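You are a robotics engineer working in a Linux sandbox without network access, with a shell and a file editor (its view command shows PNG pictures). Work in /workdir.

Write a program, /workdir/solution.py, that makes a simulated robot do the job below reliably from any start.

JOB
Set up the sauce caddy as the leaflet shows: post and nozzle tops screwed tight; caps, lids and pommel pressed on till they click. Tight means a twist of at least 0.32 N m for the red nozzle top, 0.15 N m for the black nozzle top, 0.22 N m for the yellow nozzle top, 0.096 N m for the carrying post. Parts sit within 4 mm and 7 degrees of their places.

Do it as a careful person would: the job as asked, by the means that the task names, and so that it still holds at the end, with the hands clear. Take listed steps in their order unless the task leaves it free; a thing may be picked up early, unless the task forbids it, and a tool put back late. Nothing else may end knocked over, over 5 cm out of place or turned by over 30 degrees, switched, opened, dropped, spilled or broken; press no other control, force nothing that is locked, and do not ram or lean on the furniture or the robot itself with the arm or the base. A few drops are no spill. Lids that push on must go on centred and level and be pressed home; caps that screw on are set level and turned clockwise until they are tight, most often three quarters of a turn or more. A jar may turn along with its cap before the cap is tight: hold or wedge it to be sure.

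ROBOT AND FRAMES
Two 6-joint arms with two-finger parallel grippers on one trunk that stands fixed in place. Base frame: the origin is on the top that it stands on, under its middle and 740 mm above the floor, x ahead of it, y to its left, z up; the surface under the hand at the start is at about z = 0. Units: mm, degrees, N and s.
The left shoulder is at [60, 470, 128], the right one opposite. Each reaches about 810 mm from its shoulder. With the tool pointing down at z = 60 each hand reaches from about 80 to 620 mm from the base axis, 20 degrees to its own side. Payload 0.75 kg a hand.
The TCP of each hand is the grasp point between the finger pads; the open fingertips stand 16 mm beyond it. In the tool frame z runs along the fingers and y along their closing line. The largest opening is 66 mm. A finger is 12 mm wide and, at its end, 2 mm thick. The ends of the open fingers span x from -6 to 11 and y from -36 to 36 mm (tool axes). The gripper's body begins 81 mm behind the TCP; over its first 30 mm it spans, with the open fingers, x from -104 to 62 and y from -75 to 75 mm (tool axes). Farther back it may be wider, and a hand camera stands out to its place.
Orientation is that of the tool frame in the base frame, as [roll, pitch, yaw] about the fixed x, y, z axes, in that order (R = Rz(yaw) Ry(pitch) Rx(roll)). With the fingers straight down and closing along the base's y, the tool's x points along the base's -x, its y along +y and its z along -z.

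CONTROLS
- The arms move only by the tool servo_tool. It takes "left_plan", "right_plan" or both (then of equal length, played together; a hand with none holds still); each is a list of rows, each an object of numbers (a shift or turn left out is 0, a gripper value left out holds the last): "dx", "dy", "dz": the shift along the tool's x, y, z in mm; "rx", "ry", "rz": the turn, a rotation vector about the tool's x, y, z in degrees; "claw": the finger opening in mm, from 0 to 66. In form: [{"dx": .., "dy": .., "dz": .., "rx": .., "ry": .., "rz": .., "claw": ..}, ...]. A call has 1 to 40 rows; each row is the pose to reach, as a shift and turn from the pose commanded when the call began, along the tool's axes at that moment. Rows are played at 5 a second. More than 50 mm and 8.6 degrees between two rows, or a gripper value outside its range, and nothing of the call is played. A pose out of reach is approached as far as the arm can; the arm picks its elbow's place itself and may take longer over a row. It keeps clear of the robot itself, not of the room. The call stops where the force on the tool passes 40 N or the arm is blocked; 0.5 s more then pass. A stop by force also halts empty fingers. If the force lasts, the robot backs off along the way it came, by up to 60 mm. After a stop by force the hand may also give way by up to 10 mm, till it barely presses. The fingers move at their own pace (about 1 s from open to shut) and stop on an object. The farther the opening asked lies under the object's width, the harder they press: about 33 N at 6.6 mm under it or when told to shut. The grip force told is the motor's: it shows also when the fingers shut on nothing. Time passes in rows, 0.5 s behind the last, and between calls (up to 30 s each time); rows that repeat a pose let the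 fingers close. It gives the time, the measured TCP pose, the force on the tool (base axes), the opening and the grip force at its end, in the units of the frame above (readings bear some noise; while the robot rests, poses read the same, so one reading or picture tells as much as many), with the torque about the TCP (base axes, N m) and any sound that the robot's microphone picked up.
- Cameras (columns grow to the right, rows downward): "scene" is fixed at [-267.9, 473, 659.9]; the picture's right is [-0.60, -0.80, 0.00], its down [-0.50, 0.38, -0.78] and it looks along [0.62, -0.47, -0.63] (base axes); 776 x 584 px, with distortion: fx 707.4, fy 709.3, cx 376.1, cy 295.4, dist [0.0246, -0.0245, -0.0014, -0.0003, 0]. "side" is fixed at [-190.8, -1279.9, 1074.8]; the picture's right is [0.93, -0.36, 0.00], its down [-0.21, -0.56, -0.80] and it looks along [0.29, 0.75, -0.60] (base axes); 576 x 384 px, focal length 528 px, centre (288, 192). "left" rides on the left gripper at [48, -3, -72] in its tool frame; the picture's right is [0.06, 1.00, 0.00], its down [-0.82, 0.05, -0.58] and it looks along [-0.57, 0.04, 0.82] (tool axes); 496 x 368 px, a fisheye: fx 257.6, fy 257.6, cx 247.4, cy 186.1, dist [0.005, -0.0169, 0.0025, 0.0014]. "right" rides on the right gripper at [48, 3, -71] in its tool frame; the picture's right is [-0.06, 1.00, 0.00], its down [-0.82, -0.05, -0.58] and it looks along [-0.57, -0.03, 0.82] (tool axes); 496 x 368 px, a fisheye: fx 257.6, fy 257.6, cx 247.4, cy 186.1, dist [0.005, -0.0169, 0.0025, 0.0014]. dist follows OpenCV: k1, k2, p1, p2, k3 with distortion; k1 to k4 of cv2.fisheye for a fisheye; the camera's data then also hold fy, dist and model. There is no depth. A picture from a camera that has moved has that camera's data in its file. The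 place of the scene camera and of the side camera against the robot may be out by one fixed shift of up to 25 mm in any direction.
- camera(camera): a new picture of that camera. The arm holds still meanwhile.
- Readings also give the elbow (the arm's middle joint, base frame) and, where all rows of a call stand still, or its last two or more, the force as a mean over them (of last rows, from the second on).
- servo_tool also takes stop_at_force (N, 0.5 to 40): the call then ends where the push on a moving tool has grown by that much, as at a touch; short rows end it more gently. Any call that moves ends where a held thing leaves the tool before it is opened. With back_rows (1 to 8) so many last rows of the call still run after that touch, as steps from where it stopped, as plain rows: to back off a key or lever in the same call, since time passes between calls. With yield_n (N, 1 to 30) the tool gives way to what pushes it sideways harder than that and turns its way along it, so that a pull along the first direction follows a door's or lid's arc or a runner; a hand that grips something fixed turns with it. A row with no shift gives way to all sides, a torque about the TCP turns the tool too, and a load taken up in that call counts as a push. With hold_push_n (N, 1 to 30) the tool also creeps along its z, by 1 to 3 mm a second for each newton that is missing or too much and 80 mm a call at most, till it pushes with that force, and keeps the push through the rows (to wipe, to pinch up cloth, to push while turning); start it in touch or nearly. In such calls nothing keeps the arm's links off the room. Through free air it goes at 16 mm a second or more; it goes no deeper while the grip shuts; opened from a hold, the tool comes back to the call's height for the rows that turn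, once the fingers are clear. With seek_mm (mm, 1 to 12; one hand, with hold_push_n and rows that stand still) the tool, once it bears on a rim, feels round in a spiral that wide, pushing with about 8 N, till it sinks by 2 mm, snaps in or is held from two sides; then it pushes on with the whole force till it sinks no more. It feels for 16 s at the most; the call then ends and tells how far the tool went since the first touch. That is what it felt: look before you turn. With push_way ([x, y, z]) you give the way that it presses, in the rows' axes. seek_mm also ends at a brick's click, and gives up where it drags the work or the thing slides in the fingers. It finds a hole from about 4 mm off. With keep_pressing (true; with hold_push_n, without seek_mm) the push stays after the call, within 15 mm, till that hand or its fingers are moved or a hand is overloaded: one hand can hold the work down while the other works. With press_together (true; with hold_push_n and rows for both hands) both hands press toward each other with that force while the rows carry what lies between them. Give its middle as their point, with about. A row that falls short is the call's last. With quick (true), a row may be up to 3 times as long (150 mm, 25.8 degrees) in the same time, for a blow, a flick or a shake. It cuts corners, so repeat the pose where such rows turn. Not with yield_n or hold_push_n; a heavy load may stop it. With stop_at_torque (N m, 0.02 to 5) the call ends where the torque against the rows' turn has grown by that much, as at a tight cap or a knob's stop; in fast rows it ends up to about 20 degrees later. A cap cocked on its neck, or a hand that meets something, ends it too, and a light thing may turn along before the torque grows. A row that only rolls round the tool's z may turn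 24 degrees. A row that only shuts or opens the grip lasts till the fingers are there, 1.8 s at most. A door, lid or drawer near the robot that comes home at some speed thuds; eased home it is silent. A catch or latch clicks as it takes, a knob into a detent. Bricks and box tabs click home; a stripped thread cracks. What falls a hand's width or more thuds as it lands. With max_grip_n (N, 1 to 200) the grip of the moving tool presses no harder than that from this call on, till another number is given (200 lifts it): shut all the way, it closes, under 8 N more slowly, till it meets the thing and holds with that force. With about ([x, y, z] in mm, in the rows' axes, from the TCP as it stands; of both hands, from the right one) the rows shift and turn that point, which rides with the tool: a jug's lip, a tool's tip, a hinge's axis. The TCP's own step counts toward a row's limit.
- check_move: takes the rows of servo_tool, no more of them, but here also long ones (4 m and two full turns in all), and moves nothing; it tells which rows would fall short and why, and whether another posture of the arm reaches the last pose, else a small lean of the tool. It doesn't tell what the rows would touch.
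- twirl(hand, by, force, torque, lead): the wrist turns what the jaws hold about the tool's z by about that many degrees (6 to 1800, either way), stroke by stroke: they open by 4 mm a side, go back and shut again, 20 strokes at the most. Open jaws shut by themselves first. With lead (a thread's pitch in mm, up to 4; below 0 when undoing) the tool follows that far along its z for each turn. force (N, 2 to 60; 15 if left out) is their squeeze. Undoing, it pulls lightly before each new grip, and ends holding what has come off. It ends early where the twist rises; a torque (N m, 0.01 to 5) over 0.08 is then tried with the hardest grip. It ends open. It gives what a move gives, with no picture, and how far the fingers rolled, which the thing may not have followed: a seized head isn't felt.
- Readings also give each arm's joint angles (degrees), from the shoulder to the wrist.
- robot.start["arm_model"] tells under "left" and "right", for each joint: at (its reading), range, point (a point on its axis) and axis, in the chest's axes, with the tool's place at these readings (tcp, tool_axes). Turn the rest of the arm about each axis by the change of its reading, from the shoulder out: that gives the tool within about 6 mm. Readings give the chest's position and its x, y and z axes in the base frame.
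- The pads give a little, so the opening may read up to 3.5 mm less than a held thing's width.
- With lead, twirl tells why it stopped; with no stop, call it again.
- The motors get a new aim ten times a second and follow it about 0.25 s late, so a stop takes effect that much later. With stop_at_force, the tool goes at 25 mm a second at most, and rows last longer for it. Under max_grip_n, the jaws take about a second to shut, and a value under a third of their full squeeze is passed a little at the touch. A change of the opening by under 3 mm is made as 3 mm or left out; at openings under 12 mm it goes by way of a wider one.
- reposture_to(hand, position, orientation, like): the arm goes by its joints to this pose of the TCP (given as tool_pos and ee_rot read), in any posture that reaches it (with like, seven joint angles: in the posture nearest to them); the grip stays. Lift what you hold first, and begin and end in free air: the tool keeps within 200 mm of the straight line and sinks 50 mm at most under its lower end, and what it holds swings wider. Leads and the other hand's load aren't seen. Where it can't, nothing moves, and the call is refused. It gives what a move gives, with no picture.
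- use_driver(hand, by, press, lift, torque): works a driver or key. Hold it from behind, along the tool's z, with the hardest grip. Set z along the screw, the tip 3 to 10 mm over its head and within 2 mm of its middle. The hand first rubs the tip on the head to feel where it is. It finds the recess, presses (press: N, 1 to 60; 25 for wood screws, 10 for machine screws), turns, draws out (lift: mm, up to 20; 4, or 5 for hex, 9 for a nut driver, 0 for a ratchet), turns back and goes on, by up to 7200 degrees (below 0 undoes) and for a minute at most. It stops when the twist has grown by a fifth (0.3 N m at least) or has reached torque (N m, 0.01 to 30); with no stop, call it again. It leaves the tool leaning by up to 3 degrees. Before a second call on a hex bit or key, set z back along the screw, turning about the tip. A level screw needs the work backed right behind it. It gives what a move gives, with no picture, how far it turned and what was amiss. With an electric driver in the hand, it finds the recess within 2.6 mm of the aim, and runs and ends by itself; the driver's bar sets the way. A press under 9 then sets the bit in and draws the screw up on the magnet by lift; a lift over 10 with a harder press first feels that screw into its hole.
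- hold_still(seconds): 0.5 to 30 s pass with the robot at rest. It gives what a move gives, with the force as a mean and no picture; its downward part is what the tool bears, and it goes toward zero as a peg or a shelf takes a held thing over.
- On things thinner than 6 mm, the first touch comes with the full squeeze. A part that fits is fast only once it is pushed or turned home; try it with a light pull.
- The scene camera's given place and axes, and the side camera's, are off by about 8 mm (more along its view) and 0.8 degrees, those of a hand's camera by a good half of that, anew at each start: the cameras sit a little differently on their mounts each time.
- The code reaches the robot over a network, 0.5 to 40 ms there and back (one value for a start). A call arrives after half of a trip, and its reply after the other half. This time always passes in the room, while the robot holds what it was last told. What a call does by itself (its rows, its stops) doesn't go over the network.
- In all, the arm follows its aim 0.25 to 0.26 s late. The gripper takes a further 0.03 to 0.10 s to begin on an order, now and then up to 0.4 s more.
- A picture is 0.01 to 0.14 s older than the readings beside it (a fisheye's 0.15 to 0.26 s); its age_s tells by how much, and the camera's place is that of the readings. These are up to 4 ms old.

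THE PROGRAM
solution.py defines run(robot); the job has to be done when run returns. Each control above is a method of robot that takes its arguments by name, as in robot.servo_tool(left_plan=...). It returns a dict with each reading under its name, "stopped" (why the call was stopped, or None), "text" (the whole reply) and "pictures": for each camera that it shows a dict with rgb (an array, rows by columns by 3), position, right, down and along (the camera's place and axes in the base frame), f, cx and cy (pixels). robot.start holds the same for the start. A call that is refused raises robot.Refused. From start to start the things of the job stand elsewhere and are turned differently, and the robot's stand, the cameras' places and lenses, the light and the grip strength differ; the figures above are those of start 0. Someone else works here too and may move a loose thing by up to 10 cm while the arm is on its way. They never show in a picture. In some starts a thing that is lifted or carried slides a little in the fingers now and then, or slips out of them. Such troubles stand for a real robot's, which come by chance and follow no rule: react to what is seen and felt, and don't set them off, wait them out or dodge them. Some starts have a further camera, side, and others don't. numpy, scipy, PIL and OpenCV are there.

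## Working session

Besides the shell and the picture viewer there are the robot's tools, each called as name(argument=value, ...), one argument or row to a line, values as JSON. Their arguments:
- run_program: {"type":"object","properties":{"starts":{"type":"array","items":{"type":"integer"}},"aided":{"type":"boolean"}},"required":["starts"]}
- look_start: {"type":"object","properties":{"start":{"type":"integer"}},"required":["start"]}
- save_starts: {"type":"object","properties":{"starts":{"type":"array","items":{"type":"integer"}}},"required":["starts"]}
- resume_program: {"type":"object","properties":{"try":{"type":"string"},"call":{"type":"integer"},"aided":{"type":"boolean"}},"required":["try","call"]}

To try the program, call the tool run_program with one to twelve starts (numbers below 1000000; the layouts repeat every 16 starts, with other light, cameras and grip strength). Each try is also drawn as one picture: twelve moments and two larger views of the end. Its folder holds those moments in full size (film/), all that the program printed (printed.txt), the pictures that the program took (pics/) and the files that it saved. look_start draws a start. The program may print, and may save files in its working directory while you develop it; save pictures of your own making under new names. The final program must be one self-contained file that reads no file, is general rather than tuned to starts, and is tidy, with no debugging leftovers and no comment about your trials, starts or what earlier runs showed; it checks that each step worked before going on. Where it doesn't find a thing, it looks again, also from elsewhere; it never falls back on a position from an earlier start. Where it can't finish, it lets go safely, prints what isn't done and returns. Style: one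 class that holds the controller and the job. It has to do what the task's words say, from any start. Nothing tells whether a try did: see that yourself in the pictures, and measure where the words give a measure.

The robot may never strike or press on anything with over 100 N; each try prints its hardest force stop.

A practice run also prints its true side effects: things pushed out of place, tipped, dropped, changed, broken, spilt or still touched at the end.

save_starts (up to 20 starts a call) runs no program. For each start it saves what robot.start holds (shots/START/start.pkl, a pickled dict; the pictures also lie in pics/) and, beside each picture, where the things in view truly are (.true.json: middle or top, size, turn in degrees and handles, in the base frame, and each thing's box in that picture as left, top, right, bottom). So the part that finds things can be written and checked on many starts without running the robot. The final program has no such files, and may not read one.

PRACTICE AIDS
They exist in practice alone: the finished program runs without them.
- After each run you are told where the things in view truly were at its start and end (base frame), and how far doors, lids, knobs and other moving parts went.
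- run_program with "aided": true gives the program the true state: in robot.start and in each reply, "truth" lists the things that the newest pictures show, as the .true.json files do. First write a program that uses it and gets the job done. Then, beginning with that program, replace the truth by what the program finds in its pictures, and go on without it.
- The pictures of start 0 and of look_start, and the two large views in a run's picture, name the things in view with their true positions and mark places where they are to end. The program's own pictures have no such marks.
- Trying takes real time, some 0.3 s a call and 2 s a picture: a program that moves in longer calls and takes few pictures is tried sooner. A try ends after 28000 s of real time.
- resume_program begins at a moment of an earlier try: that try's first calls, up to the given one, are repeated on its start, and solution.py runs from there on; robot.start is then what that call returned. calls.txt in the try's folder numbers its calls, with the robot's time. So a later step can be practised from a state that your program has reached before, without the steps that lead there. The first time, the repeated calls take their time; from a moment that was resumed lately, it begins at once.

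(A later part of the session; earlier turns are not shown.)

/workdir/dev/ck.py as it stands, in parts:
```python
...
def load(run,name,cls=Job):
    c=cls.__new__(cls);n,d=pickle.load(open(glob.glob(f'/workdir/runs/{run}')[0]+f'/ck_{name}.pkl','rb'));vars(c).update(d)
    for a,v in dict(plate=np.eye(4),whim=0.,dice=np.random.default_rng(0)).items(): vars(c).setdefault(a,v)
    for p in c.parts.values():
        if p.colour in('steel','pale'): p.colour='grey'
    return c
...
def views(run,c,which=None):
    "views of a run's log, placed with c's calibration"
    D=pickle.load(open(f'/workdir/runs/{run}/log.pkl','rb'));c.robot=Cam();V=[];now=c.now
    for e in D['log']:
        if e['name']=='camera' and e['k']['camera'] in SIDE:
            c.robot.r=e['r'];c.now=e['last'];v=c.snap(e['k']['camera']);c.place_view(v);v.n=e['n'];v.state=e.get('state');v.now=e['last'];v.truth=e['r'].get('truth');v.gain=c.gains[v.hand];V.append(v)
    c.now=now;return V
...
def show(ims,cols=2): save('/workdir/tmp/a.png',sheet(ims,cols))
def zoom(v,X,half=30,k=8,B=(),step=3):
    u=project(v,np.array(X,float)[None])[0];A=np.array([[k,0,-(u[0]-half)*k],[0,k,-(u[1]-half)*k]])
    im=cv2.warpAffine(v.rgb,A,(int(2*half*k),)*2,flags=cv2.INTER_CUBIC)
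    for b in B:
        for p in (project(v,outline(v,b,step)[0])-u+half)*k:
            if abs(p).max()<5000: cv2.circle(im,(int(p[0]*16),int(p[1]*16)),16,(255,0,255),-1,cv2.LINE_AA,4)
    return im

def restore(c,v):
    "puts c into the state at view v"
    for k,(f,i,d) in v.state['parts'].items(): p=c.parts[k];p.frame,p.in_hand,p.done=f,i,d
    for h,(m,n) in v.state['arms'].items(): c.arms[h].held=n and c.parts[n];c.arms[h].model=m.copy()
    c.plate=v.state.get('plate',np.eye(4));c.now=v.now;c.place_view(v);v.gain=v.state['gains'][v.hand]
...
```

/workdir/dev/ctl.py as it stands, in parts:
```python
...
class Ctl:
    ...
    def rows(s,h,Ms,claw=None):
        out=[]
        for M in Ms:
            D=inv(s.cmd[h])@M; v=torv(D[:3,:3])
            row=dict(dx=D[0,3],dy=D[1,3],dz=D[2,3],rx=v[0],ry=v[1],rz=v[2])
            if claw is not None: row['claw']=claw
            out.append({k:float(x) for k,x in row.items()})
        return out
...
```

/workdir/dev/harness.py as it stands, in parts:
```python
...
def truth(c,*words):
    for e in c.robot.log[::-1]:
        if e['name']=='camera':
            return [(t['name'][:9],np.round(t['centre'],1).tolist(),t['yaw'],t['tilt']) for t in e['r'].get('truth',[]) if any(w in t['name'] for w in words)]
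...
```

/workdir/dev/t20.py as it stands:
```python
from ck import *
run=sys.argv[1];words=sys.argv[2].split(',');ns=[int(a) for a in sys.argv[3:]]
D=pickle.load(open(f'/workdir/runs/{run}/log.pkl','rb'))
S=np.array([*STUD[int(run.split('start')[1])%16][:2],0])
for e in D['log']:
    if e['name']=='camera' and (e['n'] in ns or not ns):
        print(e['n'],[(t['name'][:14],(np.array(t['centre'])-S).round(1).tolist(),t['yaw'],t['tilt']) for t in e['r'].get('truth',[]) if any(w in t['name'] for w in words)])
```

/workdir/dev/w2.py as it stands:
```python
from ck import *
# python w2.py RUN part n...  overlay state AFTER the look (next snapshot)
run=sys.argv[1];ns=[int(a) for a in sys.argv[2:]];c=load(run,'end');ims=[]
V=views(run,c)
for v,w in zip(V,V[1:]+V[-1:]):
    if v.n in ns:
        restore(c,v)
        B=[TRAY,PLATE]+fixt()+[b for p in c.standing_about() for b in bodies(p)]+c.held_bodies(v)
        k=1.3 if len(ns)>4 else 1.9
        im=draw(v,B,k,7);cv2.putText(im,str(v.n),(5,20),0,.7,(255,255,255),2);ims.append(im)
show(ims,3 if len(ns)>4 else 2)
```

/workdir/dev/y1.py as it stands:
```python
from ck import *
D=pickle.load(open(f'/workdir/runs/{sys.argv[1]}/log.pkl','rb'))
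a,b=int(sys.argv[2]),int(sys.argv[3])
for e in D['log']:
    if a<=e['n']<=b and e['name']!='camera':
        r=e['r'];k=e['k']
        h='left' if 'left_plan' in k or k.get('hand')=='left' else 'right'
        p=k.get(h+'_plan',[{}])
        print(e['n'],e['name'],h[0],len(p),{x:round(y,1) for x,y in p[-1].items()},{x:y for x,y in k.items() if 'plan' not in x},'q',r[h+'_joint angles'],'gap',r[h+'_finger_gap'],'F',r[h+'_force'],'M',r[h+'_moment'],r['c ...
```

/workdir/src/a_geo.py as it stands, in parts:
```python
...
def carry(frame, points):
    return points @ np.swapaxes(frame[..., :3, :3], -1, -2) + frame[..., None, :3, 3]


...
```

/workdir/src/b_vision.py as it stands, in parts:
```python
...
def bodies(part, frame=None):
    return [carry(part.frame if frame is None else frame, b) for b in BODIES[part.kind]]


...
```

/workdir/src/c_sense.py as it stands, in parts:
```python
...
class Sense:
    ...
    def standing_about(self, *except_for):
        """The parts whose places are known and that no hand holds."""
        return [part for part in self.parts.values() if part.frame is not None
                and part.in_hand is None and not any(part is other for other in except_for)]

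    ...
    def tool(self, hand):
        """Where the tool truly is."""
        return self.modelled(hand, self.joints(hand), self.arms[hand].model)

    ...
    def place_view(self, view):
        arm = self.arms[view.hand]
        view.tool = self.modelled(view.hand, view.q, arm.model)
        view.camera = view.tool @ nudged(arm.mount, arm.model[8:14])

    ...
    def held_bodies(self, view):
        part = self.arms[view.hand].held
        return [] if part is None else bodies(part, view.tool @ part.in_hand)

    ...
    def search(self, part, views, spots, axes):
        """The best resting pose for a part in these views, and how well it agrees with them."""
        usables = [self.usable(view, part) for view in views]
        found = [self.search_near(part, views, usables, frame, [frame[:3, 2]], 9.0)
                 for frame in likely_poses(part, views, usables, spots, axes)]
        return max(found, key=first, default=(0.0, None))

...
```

```bash
cd /workdir && for s in 1 3 4 6 8 9 13 15; do echo "=== $s"; grep -E "cant|twists|sight [a-z]+ nozzle|reach_round" runs/033_start$s/out.txt | grep -v "^ *try" | cut -c1-110 ; done; sed -n '/MARK red_nozzle/,$p' runs/033_start3/out.txt | grep -E "servo_tool|MARK [a-su-z]" | cut -c1-200 | head -20
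```

```text
=== 1
  reach_round post -> right  [48]
   twists [ 0. 10. 11. 16. 19. 20. 26.]
  reach_round yellow nozzle -> right  [324]
   cant 12.5 [ 0.6  0.9 -0.6] [-0.5 -0.9  0. ]
   twists [ 0. 37. 42. 51.]
  sight yellow nozzle -> 0.68 <[ 50.7 -40.3 117. ] z[ 0.   0.  57.3]> [359]
  reach_round black nozzle -> right  [437]
   cant 12.5 [-2.1  2.3  1.4] [ 0.7 -0.7  0. ]
   twists [ 0.  4.  1. 24. 28. 33.]
  sight black nozzle -> 0.66 <[ 49.5  39.3 117. ] z[ 0.   0.  57.3]> [471]
  reach_round red nozzle -> left  [506]
   cant 12.5 [-0.7 -1.  -0.6] [-0.5  0.9  0. ]
   twists [  0. -14.  11.  20.  28.  34.  45.  54.  62.]
  sight red nozzle -> 0.71 <[ 50.3 118.9 117. ] z[ 0.   0.  57.3]> [545]
=== 3
  reach_round post -> right  [57]
   twists [ 0. 17. 27. 32.]
  reach_round yellow nozzle -> right  [194]
   cant 12.5 [ 0.7  1.4 -1.2] [-0.5 -0.9  0. ]
   twists [ 0.  4. 18. 36. 34. 39.]
  sight yellow nozzle -> 0.77 <[ 49.9 -38.6 117. ] z[ 0.   0.  57.3]> [230]
  reach_round black nozzle -> right  [263]
   cant 12.5 [-2.  -0.7 -0.8] [ 0.7 -0.7  0. ]
   twists [ 0. 15. 19. 24. 31. 30.]
  sight black nozzle -> 0.29 <[ 49.2  38.8 117. ] z[ 0.   0.  57.3]> [302]
  reach_round red nozzle -> left  [321]
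   cant 12.5 [ 2.8 -1.3 -0.1] [-0.5  0.9  0. ]
   twists [  0.  15.  32.  33.  28.  17. -12.  13.]
   cant 14.5 [-2.2 -0.5 -0.8] [-0.5  0.9  0. ]
   twists [ 0. 43. 62. 60.]
  sight red nozzle -> 0.14 <[ 48.9 118.4 117. ] z[ 0.   0.  57.3]> [367]
=== 4
  reach_round post -> right  [49]
   twists [ 0. 10. 15. 14. 19. 22. 22.]
  reach_round yellow nozzle -> right  [194]
   cant 12.5 [1.  0.6 0.1] [-0.5 -0.9  0. ]
   twists [ 0. 22. 30. 32. 47. 44.]
  sight yellow nozzle -> 0.81 <[ 48.1 -40.  117. ] z[ 0.   0.  57.3]> [233]
  reach_round black nozzle -> right  [257]
   cant 12.5 [-5.1  3.5 -2.2] [ 0.7 -0.7  0. ]
   twists [ 0. 15. 15. 20. 10.  5. -4.  6.]
   cant 14.5 [-4.6  2.6 -2.5] [ 0.7 -0.7  0. ]
   twists [ 0. 20. 37. 72.]
  sight black nozzle -> 0.63 <[ 48.   36.8 117. ] z[ 0.   0.  57.3]> [297]
  reach_round red nozzle -> left  [317]
   cant 12.5 [ 0.5 -3.1  1.4] [-0.5  0.9  0. ]
   twists [ 0.  2. 23. 29. 38. 47. 58. 65.]
  sight red nozzle -> 0.79 <[ 50.  115.4 117. ] z[ 0.   0.  57.3]> [361]
=== 6
  reach_round post -> right  [42]
   twists [ 0. 22. 20. 22.]
  reach_round yellow nozzle -> right  [213]
   cant 12.5 [ 0.3 -0.2 -0.2] [-0.7 -0.7  0. ]
   twists [ 0. 22. 34. 39. 44.]
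  sight yellow nozzle -> 0.69 <[ 50.7 -40.9 117. ] z[ 0.   0.  57.3]> [251]
  !reach_round black nozzle Trouble('no clear way for the arm') [309]
  sight black nozzle -> 0.78 <[ 51.3  43.4 119. ] z[ 0.   0.  57.3]> [313]
  !reach_round black nozzle Trouble('no clear way for the arm') [313]
  sight black nozzle -> 0.78 <[ 52.   38.7 119. ] z[ 0.   0.  57.3]> [318]
  !reach_round black nozzle Trouble('no clear way for the arm') [319]
  sight black nozzle -> 0.92 <[ 51.5  42.9 119. ] z[ 0.   0.  57.3]> [323]
  !reach_round black nozzle Trouble('no clear way for the arm') [323]
  sight black nozzle -> 0.90 <[ 50.9  42.2 119. ] z[ 0.   0.  57.3]> [327]
  !reach_round black nozzle Trouble('no clear way for the arm') [327]
  sight black nozzle -> 0.52 <[ 50.4  43.4 119. ] z[ 0.   0.  57.3]> [331]
  reach_round red nozzle -> left  [494]
   cant 12.5 [ 4.5 -0.9  1.8] [-0.7  0.7  0. ]
   twists [  0.   9.  16.  17.  20.   9. -11.  34.]
   cant 14.5 [-1.1 -1.6  1. ] [-0.7  0.7  0. ]
   twists [ 0. 43. 52. 57.]
  sight red nozzle -> 0.80 <[ 50.7 120.7 117. ] z[ 0.   0.  57.3]> [537]
=== 8
  reach_round post -> right  [48]
   twists [ 0. 16. 18. 19. 27. 28.]
  reach_round yellow nozzle -> right  [169]
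   cant 12.5 [-1.8  0.7 -0.4] [-0.7 -0.7  0. ]
   twists [ 0. 33. 46. 58.]
  sight yellow nozzle -> 0.24 <[ 48.7 -41.5 117. ] z[ 0.   0.  57.3]> [201]
  reach_round black nozzle -> right  [225]
   cant 12.5 [-1.8  0.1 -0. ] [ 0.7 -0.7  0. ]
   twists [ 0.  7. 18. 23. 30. 33.]
  sight black nozzle -> 0.61 <[ 48.5  39.8 117. ] z[ 0.   0.  57.3]> [262]
  reach_round red nozzle -> left  [283]
   cant 12.5 [-0.4 -2.  -1.7] [-0.5  0.9  0. ]
   twists [ 0.  9. 31. 32. 42. 44. 61. 48.]
  sight red nozzle -> 0.71 <[ 49.7 116.4 117. ] z[ 0.   0.  57.3]> [322]
=== 9
  reach_round post -> left  [48]
   twists [ 0. 19. 24. 29.]
  reach_round yellow nozzle -> right  [205]
   cant 12.5 [-1.2  0.9 -0.5] [-0.5 -0.9  0. ]
   twists [ 0. 17. 30. 32. 35. 42. 40.]
  sight yellow nozzle -> 0.76 <[ 49.5 -39.6 117. ] z[ 0.   0.  57.3]> [244]
  reach_round black nozzle -> left  [271]
   cant 12.5 [ 2.2 -3.7  2.3] [-0.7  0.7  0. ]
   twists [ 0.  7. 19. 22. 23. 34. 33.]
  sight black nozzle -> 0.50 <[ 49.9  40.6 117. ] z[ 0.   0.  57.3]> [312]
  reach_round red nozzle -> left  [374]
   cant 12.5 [ 4.5  0.4 -0.1] [-0.7  0.7  0. ]
   twists [  0. -11.  -9.   7.  22.  36.  47.  48.  64.]
  sight red nozzle -> 0.81 <[ 51.4 119.7 117. ] z[ 0.   0.  57.3]> [418]
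=== 13
  reach_round post -> right  [49]
   twists [ 0. 12. 14. 21. 22. 20.]
  reach_round yellow nozzle -> right  [201]
   cant 12.5 [0.2 2.2 0.2] [-0.5 -0.9  0. ]
   twists [ 0. 20. 37. 36. 36.]
  sight yellow nozzle -> 0.71 <[ 49.6 -41.2 117. ] z[ 0.   0.  57.3]> [238]
  reach_round black nozzle -> right  [260]
   cant 12.5 [-1.3 -0.4  1.7] [ 0.7 -0.7  0. ]
   twists [ 0. 18. 23. 32. 26.]
  sight black nozzle -> 0.60 <[ 49.6  40.5 117. ] z[ 0.   0.  57.3]> [294]
  reach_round red nozzle -> left  [321]
   cant 12.5 [-2.7 -0.4  0.9] [-0.5  0.9  0. ]
   twists [ 0. 24. 29. 49. 58. 64.]
  sight red nozzle -> 0.79 <[ 50.2 117.1 117. ] z[ 0.   0.  57.3]> [358]
=== 15
  reach_round post -> right  [48]
   twists [ 0. 20. 23. 27.]
  reach_round yellow nozzle -> right  [331]
   cant 12.5 [ 0.1  0.3 -0.6] [-0.5 -0.9  0. ]
   twists [ 0. 21. 30. 36. 42. 36.]
  sight yellow nozzle -> 0.08 <[ 49.9 -41.2 117. ] z[ 0.   0.  57.3]> [369]
  reach_round red nozzle -> left  [494]
   cant 12.5 [1.2 0.1 0.5] [-0.5  0.9  0. ]
   twists [ 0. 30. 52. 47. 75.]
  sight red nozzle -> 0.80 <[ 50.8 119.2 117. ] z[ 0.   0.  57.3]> [532]
MARK red_nozzle call 367 t=576.1
   [378 servo_tool] stopped in row 3 (right hand): the force on the tool passed its limit at 40 N (the readings are from after the stop); the commanded pose is now the measured one
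   [381 servo_tool] stopped in row 3 (right hand): the force on the tool passed its limit at 40 N (the readings are from after the stop); the commanded pose is now the measured one
   [384 servo_tool] stopped in row 3 (right hand): the force on the tool passed its limit at 40 N (the readings are from after the stop); the commanded pose is now the measured one
   [387 servo_tool] stopped in row 3 (right hand): the force on the tool passed its limit at 40 N (the readings are from after the stop); the commanded pose is now the measured one
   [390 servo_tool] stopped in row 3 (right hand): the force on the tool passed its limit at 40 N (the readings are from after the stop); the commanded pose is now the measured one
MARK orange_pot call 424 t=666.2
MARK blue_pot call 442 t=687.2
   [464 servo_tool] heard: snap
MARK orange_lid call 466 t=718.8
   [503 servo_tool] heard: snap
MARK blue_lid call 505 t=760.4
MARK first_spoon call 523 t=783.4
MARK second_spoon call 537 t=805.3
   [572 servo_tool] heard: snap
MARK pommel call 574 t=852.1
MARK end call 577 t=860.4
```

```bash
cd /workdir/dev && python t20.py 033_start3 'black sq,black no,red sq,red no' 302 304 306 314 367 370 373; python y1.py 033_start3 340 382 | cut -c1-260;  python w2.py 033_start3 302 367 370 373
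```

```text
302 [('red squeeze bo', [48.0, 116.0, 72.0], -176.0, 0), ('black squeeze ', [51.0, 34.0, 99.0], -1.0, 20), ('red nozzle top', [130.0, 273.0, 31.0], -90.0, 0), ('black nozzle t', [33.0, 49.0, 161.0], -50.0, 20)]
314 [('red squeeze bo', [48.0, 116.0, 72.0], -176.0, 0), ('black squeeze ', [-4.0, 74.0, 56.0], 64.0, 106), ('red nozzle top', [48.0, 120.0, 165.0], -105.0, 0), ('black nozzle t', [-52.0, 117.0, 39.0], 152.0, 106)]
367 [('red squeeze bo', [48.0, 119.0, 98.0], -7.0, 20), ('black squeeze ', [-5.0, 76.0, 56.0], 65.0, 106), ('red nozzle top', [35.0, 100.0, 160.0], 70.0, 20), ('black nozzle t', [-53.0, 118.0, 38.0], 151.0, 106)]
340 servo_tool l 1 {'dx': -0.9, 'dy': -1.4, 'dz': -0.1, 'rx': -0.2, 'ry': 0.2, 'rz': 0.3} {} q [55.7, 26.8, 0.0, 69.4, 2.8, 84.9, 144.5] gap 51.8 F [2.5, -5.3, -1.5] M [-0.07, -0.18, 0.02] 534.7
341 servo_tool l 2 {'dx': 0.0, 'dy': 0.0, 'dz': 0.0, 'rx': 0.0, 'ry': 0.0, 'rz': 0.0} {'max_grip_n': 200} q [55.6, 26.8, 0.0, 69.3, 2.8, 84.9, 144.5] gap 38.2 F [3.2, -4.7, -0.5] M [-0.05, 0.06, 0.0] 536.0
342 servo_tool l 1 {'dx': -4.2, 'dy': 0.6, 'dz': 26.0, 'rx': -1.8, 'ry': -3.2, 'rz': -0.1} {} q [55.7, 26.8, 0.0, 69.4, 2.6, 84.9, 144.6] gap 38.2 F [1.6, -3.4, 18.3] M [0.2, 0.21, -0.01] 536.8
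343 servo_tool l 25 {'rz': 289.6} {'stop_at_torque': 0.15} q [55.7, 27.1, 0.0, 69.3, 2.4, 84.7, -144.0] gap 38.0 F [-0.2, -1.0, 14.5] M [-0.03, -0.15, 0.17] 545.5
344 servo_tool l 3 {'dx': -0.4, 'dy': 4.7, 'dz': -26.2, 'rx': -2.4, 'ry': 3.0, 'rz': -0.9} {} q [56.0, 26.9, 0.0, 69.8, 2.5, 84.6, -143.7] gap 52.0 F [4.7, -5.4, -2.0] M [0.1, -0.04, 0.0] 547.7
345 servo_tool l 9 {'rz': -200.3} {} q [56.0, 26.7, 0.0, 69.5, 2.6, 84.7, 56.3] gap 52.0 F [1.7, -2.0, -1.8] M [0.02, -0.18, -0.05] 550.1
346 servo_tool l 1 {'dx': -4.4, 'dy': -0.2, 'dz': 8.6, 'rx': -1.0, 'ry': 0.5, 'rz': 0.2} {} q [56.0, 27.0, 0.0, 69.2, 2.5, 84.7, 56.3] gap 52.0 F [-7.9, 10.8, -3.5] M [-0.19, 0.02, 0.0] 550.8
347 servo_tool l 1 {'dx': -0.9, 'dy': 1.3, 'dz': -13.2, 'rx': 1.3, 'ry': -0.7, 'rz': -0.0} {} q [55.6, 27.0, 0.0, 69.0, 2.5, 84.8, 56.0] gap 52.0 F [0.3, -1.1, -6.7] M [-0.29, -0.09, -0.01] 551.6
348 servo_tool l 1 {'dx': 3.7, 'dy': 0.4, 'dz': 4.5, 'rx': -0.3, 'ry': 0.3, 'rz': -0.0} {} q [55.6, 26.9, 0.0, 69.2, 2.8, 84.8, 56.0] gap 52.0 F [11.0, -14.0, 2.2] M [0.18, -0.01, 0.0] 552.3
349 servo_tool l 2 {'dx': 0.0, 'dy': 0.0, 'dz': 0.0, 'rx': 0.0, 'ry': 0.0, 'rz': 0.0} {'max_grip_n': 200} q [55.6, 26.9, 0.0, 69.2, 2.8, 84.8, 56.2] gap 38.3 F [8.4, -14.1, 1.9] M [0.15, 0.17, -0.03] 553.9
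350 servo_tool l 5 {'dx': 7.8, 'dy': 18.9, 'dz': 0.1, 'rx': 9.2, 'ry': -5.6, 'rz': -0.7} {} q [55.1, 15.5, 0.0, 87.2, 3.3, 66.7, 56.0] gap 38.3 F [13.0, -19.8, 0.5] M [0.81, 0.12, 0.06] 555.5
351 servo_tool l 2 {'dx': 4.6, 'dy': 15.1, 'dz': 15.3, 'rx': -2.5, 'ry': 1.0, 'rz': -0.0} {} q [55.0, 14.2, 0.0, 89.3, 3.4, 64.9, 56.1] gap 38.3 F [14.7, -23.7, 10.8] M [0.26, -0.07, 0.1] 556.4
352 servo_tool l 4 {'rz': 4.0} {} q [55.1, 14.2, 0.0, 89.3, 3.4, 64.9, 52.9] gap 38.3 F [7.8, -15.7, 6.1] M [-0.41, -0.51, 0.23] 557.7
353 servo_tool l 4 {'rz': 4.0} {} q [55.1, 14.1, 0.0, 89.5, 3.4, 64.7, 49.5] gap 38.2 F [13.9, -24.0, 10.6] M [0.12, 0.09, 0.32] 559.0
354 servo_tool l 4 {'rz': 4.0} {} q [55.2, 14.0, 0.0, 89.6, 3.4, 64.7, 45.6] gap 38.2 F [7.4, -16.8, 7.7] M [-0.49, -0.34, 0.37] 560.4
355 servo_tool l 4 {'rz': 4.0} {} q [55.2, 14.0, 0.0, 89.6, 3.4, 64.9, 41.4] gap 38.2 F [6.8, -16.3, 6.7] M [-0.63, -0.37, 0.31] 561.7
356 servo_tool l 4 {'rz': 4.0} {} q [55.3, 13.9, 0.0, 89.7, 3.4, 64.9, 36.9] gap 38.2 F [9.8, -17.7, 10.9] M [-0.15, -0.11, 0.18] 563.0
357 servo_tool l 4 {'rz': 4.0} {} q [55.4, 13.9, 0.0, 89.8, 3.5, 65.3, 31.2] gap 38.2 F [4.2, -9.8, 8.2] M [-0.62, -0.41, -0.08] 564.3
358 servo_tool l 4 {'rz': 4.0} {} q [55.4, 13.8, 0.0, 90.0, 3.7, 65.4, 28.8] gap 38.2 F [6.0, -13.6, 11.2] M [-0.34, -0.06, 0.12] 565.7
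359 servo_tool l 2 {'dx': 3.4, 'dy': 2.2, 'dz': -0.1, 'rx': 1.0, 'ry': -1.6, 'rz': -1.0} {} q [55.3, 12.3, 0.0, 92.4, 3.7, 62.7, 28.9] gap 38.2 F [9.4, -17.4, 11.0] M [0.02, 0.24, 0.03] 566.6
360 servo_tool l 4 {'rz': 4.0} {} q [55.3, 12.2, 0.0, 92.5, 3.8, 62.6, 27.4] gap 38.2 F [6.8, -15.6, 11.4] M [0.02, 0.14, 0.41] 567.9
361 servo_tool l 4 {'rz': 4.0} {} q [55.3, 12.1, 0.0, 92.6, 3.8, 62.5, 24.2] gap 38.2 F [8.7, -15.8, 12.0] M [-0.02, 0.39, 0.55] 569.2
362 servo_tool l 4 {'rz': 4.0} {} q [55.3, 12.1, 0.0, 92.7, 3.8, 62.5, 20.3] gap 38.2 F [7.7, -16.0, 11.7] M [0.02, 0.38, 0.53] 570.6
363 servo_tool l 6 {'dx': -35.4, 'dy': -19.4, 'dz': -4.5, 'rx': -4.2, 'ry': 10.4, 'rz': -3.2} {} q [55.9, 26.5, 0.0, 69.7, 2.5, 84.7, 21.4] gap 38.2 F [-8.7, 12.2, -3.4] M [-0.3, 0.02, 0.02] 572.3
364 servo_tool l 2 {'dx': -1.7, 'dy': 0.6, 'dz': 2.9, 'rx': 0.4, 'ry': -0.2, 'rz': -0.0} {} q [55.9, 26.8, 0.0, 69.4, 2.5, 84.9, 21.4] gap 38.2 F [-8.0, 11.1, 0.0] M [0.34, 0.43, 0.01] 573.2
365 servo_tool l 4 {'dx': 3.0, 'dy': -0.9, 'dz': -1.9, 'rx': -0.3, 'ry': 0.2, 'rz': -0.0} {} q [55.9, 26.8, 0.0, 69.4, 2.4, 84.5, 21.4] gap 62.3 F [-3.3, 4.1, -1.7] M [-0.38, -0.1, 0.03] 574.6
366 servo_tool l 5 {'dx': 1.8, 'dy': -1.2, 'dz': -51.7, 'rx': 0.5, 'ry': -1.5, 'rz': 0.6} {} q [55.8, 26.3, 0.0, 62.5, 2.4, 92.1, 21.4] gap 62.3 F [1.7, -3.8, -5.7] M [-0.14, -0.16, 0.05] 576.1
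368 servo_tool l 4 {'dx': -0.9, 'dy': 0.7, 'dz': 1.6, 'rx': 0.0, 'ry': 0.0, 'rz': -0.2} {} q [55.8, 26.3, 0.0, 62.5, 2.4, 92.1, 21.4] gap 66.1 F [6.2, -8.5, 0.6] M [0.27, 0.14, -0.02] 577.6
369 servo_tool l 3 {'dx': -0.5, 'dy': -1.0, 'dz': -19.6, 'rx': -0.5, 'ry': 1.3, 'rz': 0.1} {} q [55.8, 26.7, 0.0, 56.3, 2.3, 97.7, 21.4] gap 66.1 F [-8.8, 13.9, -7.0] M [-0.36, -0.11, 0.0] 578.8
370 servo_tool l 9 {'dx': 216.2, 'dy': 136.1, 'dz': -84.1, 'rx': 0.4, 'ry': 0.1, 'rz': -35.1} {} q [43.0, -20.9, 0.0, 99.0, 2.6, 102.6, 43.8] gap 66.1 F [3.5, -5.3, 4.7] M [-0.18, -0.34, 0.08] 581.2
371 servo_tool r 10 {'dx': -200.2, 'dy': 192.9, 'dz': 52.1, 'rx': -4.8, 'ry': -23.9, 'rz': -15.0} {} q [46.0, 17.3, 0.0, 69.5, -15.3, 74.0, 36.1] gap 65.9 F [-8.8, -8.8, -5.5] M [0.12, -0.23, 0.05] 584.6
373 servo_tool r 4 {'dx': -0.3, 'dy': 0.7, 'dz': -1.1, 'rx': -0.1, 'ry': -0.3, 'rz': -0.0} {} q [46.0, 17.4, 0.0, 69.3, -15.3, 73.9, 36.3] gap 65.9 F [-0.3, -1.2, 2.0] M [-0.1, 0.27, -0.01] 586.2
374 servo_tool r 3 {'dx': -3.6, 'dy': -3.1, 'dz': -41.2, 'rx': -0.7, 'ry': -1.2, 'rz': 0.5} {} q [46.7, 16.1, 0.0, 66.1, -15.2, 78.8, 35.9] gap 65.9 F [2.4, 3.0, -6.0] M [0.08, -0.24, 0.05] 587.3
375 servo_tool r 4 {'dx': -1.7, 'dy': -1.3, 'dz': -1.0, 'rx': -0.3, 'ry': -0.1, 'rz': 0.3} {} q [46.7, 16.0, 0.0, 66.0, -14.9, 78.8, 35.9] gap 65.9 F [2.4, 2.8, -3.7] M [-0.09, -0.05, -0.04] 589.2
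376 servo_tool r 3 {'dx': -0.8, 'dy': -1.1, 'dz': -33.2, 'rx': -0.2, 'ry': -0.1, 'rz': 0.3} {} q [46.7, 16.0, 0.0, 64.6, -14.0, 83.6, 34.2] gap 65.9 F [-2.0, -6.8, -34.4] M [-0.9, 1.76, 0.04] 590.4
377 servo_tool r 4 {'dx': 2.9, 'dy': -2.2, 'dz': 9.3, 'rx': 0.4, 'ry': 1.3, 'rz': -0.4} {} q [46.6, 16.1, 0.0, 64.5, -13.5, 83.9, 34.3] gap 65.9 F [0.9, -1.0, -20.4] M [-0.28, 0.9, 0.1] 592.3
378 servo_tool r 3 {'dx': 0.2, 'dy': -1.3, 'dz': -32.2, 'rx': -0.3, 'ry': 0.3, 'rz': 0.4} {} q [46.5, 16.3, 0.0, 63.8, -13.0, 85.8, 33.5] gap 65.9 F [6.2, 7.3, 5.0] M [-0.09, 0.22, -0.03] 593.4
379 reposture_to r 1 {} {'hand': 'right', 'position': [426.1, -149.0, 262.2], 'orientation': [-176.9, 19.0, -167.1]} q [46.5, 16.6, 0.0, 63.8, -13.1, 85.8, 33.5] gap 65.9 F [-1.3, -2.3, 1.1] M [0.09, -0.23, 0.07] 594.1
380 servo_tool r 4 {'dx': -6.0, 'dy': -0.4, 'dz': -21.1, 'rx': -1.2, 'ry': -2.7, 'rz': 1.0} {} q [46.6, 16.2, 0.0, 63.8, -13.2, 85.7, 34.2] gap 65.9 F [4.5, 3.9, -5.0] M [-0.3, 0.5, -0.04] 596.0
381 servo_tool r 3 {'dx': -0.3, 'dy': -1.7, 'dz': -34.5, 'rx': -0.1, 'ry': -0.5, 'rz': 0.7} {} q [46.7, 17.0, 0.0, 62.2, -12.8, 89.7, 33.7] gap 65.9 F [7.6, 7.3, 6.0] M [-0.06, 0.23, -0.05] 597.1
382 reposture_to r 1 {} {'hand': 'right', 'position': [419.4, -153.3, 263.1], 'orientation': [-175.7, 16.4, -167.7]} q [46.7, 17.2, 0.0, 62.4, -12.8, 89.7, 33.7] gap 65.9 F [-1.4, -0.8, 2.3] M [-0.07, 0.03, -0.01] 597.9
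```

View /workdir/runs/033_start3/film.png

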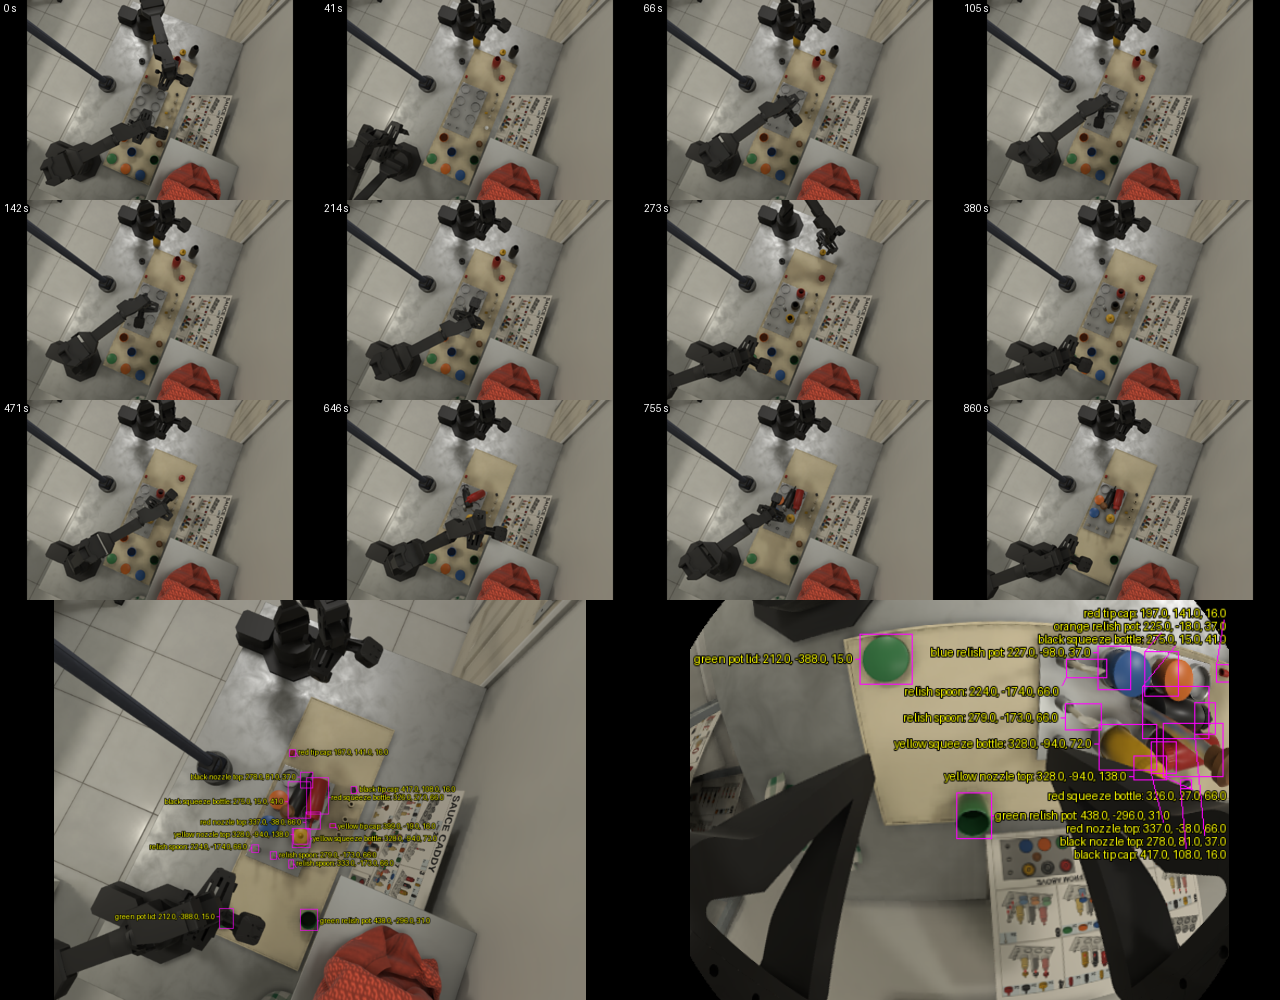

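```bash
cd /workdir
cd dev && cat > t21.py <<'E'
from ck import *
import re
for run in sys.argv[1:]:
    D=pickle.load(open(f'/workdir/runs/{run}/log.pkl','rb'));c=load(run,'end')
    S=np.array([*STUD[int(run.split('start')[1])%16][:2],0])
    L=open(f'/workdir/runs/{run}/out.txt').read().split('\n')
    V={v.n:v for v in views(run,c)};rows={}
    for i,l in enumerate(L):
        m=re.match(r'\s+sight (\w+) bottle -> ([\d.-]+) <\[(.*?)\].*\[(\d+)\]',l)
        if m and 'entered' in L[i+1]:
            col,n=m[1],int(m[4]);b=np.array(m[3].split(),float);ent=np.array(re.search(r'\[(.*)\]',L[i+1])[1].split(),float)
            h=re.search(r'<\[(.*?)\] z\[(.*?)\]',L[i-1]);p=np.array(h[1].split(),float);z=np.array(h[2].split(),float)/57.3
            v=V[n];nx=[w for k,w in V.items() if k>n][0];restore(c,nx);c.place_view(v)
            e=carry(v.tool,(p+22*z)[None])[0]
            T={t['name']:np.array(t['centre'])-S for t in v.truth}
            if f'{col} nozzle top' in T and f'{col} squeeze bottle' in T:
                rows.setdefault(col,[]).append(np.r_[e-T[f'{col} nozzle top'],b[:2]-T[f'{col} squeeze bottle'][:2],ent,float(m[2]),v.tool[:2,0],np.degrees(np.arcsin(z[0])),v.hand=='left'])
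    for col,r in rows.items():
        r=np.array(r);m=r.mean(0)
        print(run[4:],col[:3],'L' if m[12] else 'R','n',len(r),'noz err',m[:3],'bot err',m[3:5],'rel',m[:2]-m[3:5],'score %.2f'%m[8],'toolx',m[9:11],'lean %.0f'%m[11],'ctl sd',r[:,5:7].std(0),'mean',m[5:7],'z',r[-1,7])
E
python t21.py 033_start{1,3,4,6,8,9,13,15}
```

```text
start1 yel R n 1 noz err [ 0.6  0.1 -0.1] bot err [0.3 0.2] rel [ 0.3 -0.1] score 0.79 toolx [-1. -0.] lean 0 ctl sd [0. 0.] mean [0.8 0.2] z 5.6
start1 bla L n 9 noz err [ 1.6  0.6 -1.5] bot err [ 0.7 -2.4] rel [0.9 3. ] score 0.35 toolx [-0.4 -0.7] lean 36 ctl sd [0.4 0.6] mean [ 0.4 -1.6] z 8.4
start1 red L n 3 noz err [ 3.3  0.1 -2.7] bot err [1.5 0.1] rel [1.8 0. ] score 0.84 toolx [-1. -0.] lean -0 ctl sd [1.1 0.4] mean [ 1.  -0.2] z 5.4
start3 yel R n 1 noz err [-1.  -0.1  0.4] bot err [-0.5 -0.2] rel [-0.5  0.1] score 0.78 toolx [-1. -0.] lean 1 ctl sd [0. 0.] mean [ 0. -1.] z 5.7
start3 bla L n 3 noz err [0.2 0.7 0.3] bot err [0.1 0. ] rel [0.1 0.7] score 0.65 toolx [-0.  1.] lean -12 ctl sd [0.4 1.5] mean [ 0.7 -0.2] z 5.4
start3 red L n 1 noz err [-1.   0.6 -0.4] bot err [-0.5 -0.1] rel [-0.5  0.7] score 0.80 toolx [-0.9 -0.5] lean 0 ctl sd [0. 0.] mean [0.7 0.5] z 5.8
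start4 yel R n 2 noz err [-0.4  0.3  0.1] bot err [-0.2  0.7] rel [-0.3 -0.3] score 0.69 toolx [-1.  0.] lean 0 ctl sd [0.3 0.2] mean [0.5 0.7] z 5.6
start4 bla L n 1 noz err [-0.4 -0.2 -0.6] bot err [ 0.2 -0.3] rel [-0.6  0.1] score 0.67 toolx [0. 1.] lean -11 ctl sd [0. 0.] mean [-0.6 -0.3] z 6.4
start4 red L n 1 noz err [-0.5  0.9  0.1] bot err [0.2 0.6] rel [-0.7  0.3] score 0.75 toolx [-0.7  0.7] lean 1 ctl sd [0. 0.] mean [-0.1  0.5] z 6.5
start6 yel R n 1 noz err [-1.   0.1  0.3] bot err [-0.1  0.1] rel [-0.9  0. ] score 0.77 toolx [-1. -0.] lean 0 ctl sd [0. 0.] mean [-0.4 -0.6] z 6.1
start6 bla L n 8 noz err [-0.1  1.3 -0.3] bot err [-0.  -0.6] rel [-0.  2.] score 0.00 toolx [ 0.  -0.9] lean 24 ctl sd [0.7 0.6] mean [ 1.  -1.7] z 6.0
start6 red L n 15 noz err [-1.6  0.2 -1.4] bot err [0.2 0.4] rel [-1.8 -0.3] score 0.72 toolx [0.9 0.3] lean -1 ctl sd [0.7 0.8] mean [ 0.3 -0.9] z 6.4
start8 yel R n 1 noz err [-0.2  0.3  0.2] bot err [0.6 0. ] rel [-0.8  0.3] score 0.69 toolx [-1. -0.] lean 0 ctl sd [0. 0.] mean [0. 1.] z 5.6
start8 bla L n 2 noz err [ 0.   0.8 -0.4] bot err [-1.2 -0.4] rel [1.2 1.1] score 0.00 toolx [-0.  -0.8] lean 36 ctl sd [0.1 0.8] mean [ 0.8 -0.2] z 6.4
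start8 red L n 2 noz err [-0.2 -0.5 -0.4] bot err [ 0.4 -1.5] rel [-0.6  1. ] score 0.81 toolx [-0.7  0.7] lean -12 ctl sd [0.1 0.8] mean [0.5 0.2] z 4.8
start9 yel R n 1 noz err [-1.4  0.8  0.6] bot err [-0.5  1.2] rel [-0.9 -0.4] score 0.73 toolx [-1. -0.] lean 0 ctl sd [0. 0.] mean [-0.7 -0.4] z 5.6
start9 bla L n 3 noz err [ 2.9  0.  -2.5] bot err [-0.2 -0.5] rel [3.2 0.6] score 0.68 toolx [-1.  0.] lean -0 ctl sd [0.5 0.4] mean [ 0.2 -0.5] z 4.1
start9 red L n 8 noz err [ 1.9 -0.  -0.1] bot err [ 1.3 -0.3] rel [0.6 0.3] score 0.76 toolx [1.  0.3] lean 1 ctl sd [0.7 0.5] mean [ 0.2 -1.1] z 6.5
start13 yel R n 1 noz err [-0.3  0.2  0.8] bot err [-0.4  1.1] rel [ 0.1 -0.9] score 0.78 toolx [-1. -0.] lean -0 ctl sd [0. 0.] mean [0.1 0.2] z 5.7
start13 bla L n 1 noz err [ 0.7 -0.2 -0.7] bot err [ 0.4 -0.7] rel [0.3 0.5] score 0.65 toolx [0. 1.] lean -12 ctl sd [0. 0.] mean [-1.1 -0.3] z 4.8
start13 red L n 2 noz err [ 0.  -0.3 -0.2] bot err [-0.4 -0.5] rel [0.4 0.1] score 0.69 toolx [-0.9 -0.5] lean 0 ctl sd [0.3 0.4] mean [ 0.6 -0.2] z 8.5
start15 yel L n 22 noz err [-0.  -0.3 -0.2] bot err [ 1.3 -0.3] rel [-1.3 -0. ] score 0.63 toolx [ 0.8 -0.5] lean 13 ctl sd [0.8 0.8] mean [ 0.4 -0.8] z 5.2
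start15 red L n 1 noz err [-0.9 -0.4 -0.4] bot err [-0.9  0. ] rel [-0.  -0.4] score 0.75 toolx [-0.9 -0.5] lean 0 ctl sd [0. 0.] mean [0.1 0.4] z 5.9
```

```bash
cd /workdir/dev && sed -n '/MARK black_nozzle/,/MARK red_nozzle/p' ../runs/033_start1/out.txt | cut -c1-150 | head -24;  sed -n '/MARK yellow_nozzle/,/MARK black_nozzle/p' ../runs/033_start9/out.txt | cut -c1-150 | head -18; cat > w9.py <<'E'
from ck import *
# python w9.py RUN:n ... zoom on the held part, state after the look
ims=[]
for a in sys.argv[1:]:
    run,n=a.split(':');n=int(n);c=load(run,'end');V=views(run,c)
    for v,w in zip(V,V[1:]+V[-1:]):
        if v.n==n:
            restore(c,v);H={k:p.in_hand for k,p in c.parts.items()};held=c.arms[v.hand].held;restore(c,w);c.place_view(v)
            if c.arms[v.hand].held is not held: c.arms[v.hand].held=held;held.in_hand=H[held.name]
            B=c.held_bodies(v)+[b for p in c.standing_about() if p.name==held.carrier for b in bodies(p)]+[carry(c.plate,PLATE),TRAY]
            im=zoom(v,carry(v.tool,np.array([[0,0,12.]]))[0],110,3,B,5);cv2.putText(im,a[4:],(5,20),0,.7,(255,255,255),2);ims.append(im)
show(ims,3)
E
```

```text
MARK black_nozzle call 471 t=621.5
mount black nozzle -> None  [471]
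>mount red nozzle [471] t=621.5
  >take red nozzle left <[ 0.4  0.4 18.5] z[  0.   -0.  -57.3]> [471] t=621.5
    refit red nozzle -> True 0.93 <[ 42.1 463.4  -0.1] z[-0.  -0.  57.3]> [474]
    refit red nozzle -> True 0.62 <[ 40.2 461.3  -0.1] z[-0.   0.  57.3]> [476]
  take red nozzle -> True  [479]
  check_hold left -> 0.92 <[-3.8  0.2 20.3] z[ -0.3  -0.1 -57.3]> [481]
  sight red bottle -> 0.84 <[ 49.5 115.7  15.1] z[-0.  -0.  57.3]> [481]
   entered [0.2 0.4 9.6]
  check_hold left -> 0.96 <[-3.6  0.2 20.1] z[ -0.3  -0.  -57.3]> [491]
  sight red bottle -> 0.85 <[ 49.6 116.3  15.1] z[-0.  -0.  57.3]> [491]
   entered [ 2.6 -0.5  8.9]
  check_hold left -> 0.96 <[-3.6  0.2 20. ] z[ -0.2  -0.1 -57.3]> [498]
  sight red bottle -> 0.82 <[ 49.4 116.4  15.1] z[-0.  -0.  57.3]> [498]
   entered [ 0.3 -0.6  5.4]
   down [ 0.6 -0.2  2.9]
  reach_round red nozzle -> left  [506]
   cant 12.5 [-0.7 -1.  -0.6] [-0.5  0.9  0. ]
   twists [  0. -14.  11.  20.  28.  34.  45.  54.  62.]
  sight red nozzle -> 0.71 <[ 50.3 118.9 117. ] z[ 0.   0.  57.3]> [545]
MARK red_nozzle call 545 t=720.6
MARK yellow_nozzle call 244 t=373.6
mount yellow nozzle -> None  [244]
>mount black nozzle [244] t=373.6
  >take black nozzle left <[ 0.5  0.1 18.5] z[ -0.   -0.  -57.3]> [244] t=373.6
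    refit black nozzle -> True 0.92 <[-52.9 290.8   9.2] z[-0.   0.  57.3]> [247]
    refit black nozzle -> True 0.77 <[-53.7 290.2   8.6] z[-0.  -0.  57.3]> [249]
  take black nozzle -> True  [251]
  check_hold left -> 0.74 <[-2.5 -0.6 19.6] z[ -0.4  -0.1 -57.3]> [253]
  sight black bottle -> 0.60 <[49.5 37.3 14.9] z[ 0.  -0.  57.3]> [253]
   entered [ 0.7 -0.   9. ]
  check_hold left -> 0.91 <[-2.2 -0.8 19.3] z[ -0.4  -0.1 -57.3]> [263]
  sight black bottle -> 0.76 <[50.  38.  14.9] z[ 0.  -0.  57.3]> [263]
   entered [ 0.3 -0.9  9.5]
  check_hold left -> 0.91 <[-1.9 -0.9 18.9] z[ -0.3  -0.2 -57.3]> [267]
  sight black bottle -> 0.68 <[49.8 38.1 14.9] z[ 0.  -0.  57.3]> [267]
   entered [-0.4 -0.5  4.1]
   down [0.6 0.6 3.3]
  reach_round black nozzle -> left  [271]
```

```bash
cd /workdir/dev && python w9.py 033_start1:481 033_start9:253 033_start6:$(grep "sight red bottle" ../runs/033_start6/out.txt | head -1 | grep -o "[0-9]*\]$" | tr -d ']') 033_start1:$(grep "sight black bottle" ../runs/033_start1/out.txt | head -1 | grep -o "[0-9]*\]$" | tr -d ']') 033_start15:162 033_start8:165
```

```text
(no output)
```

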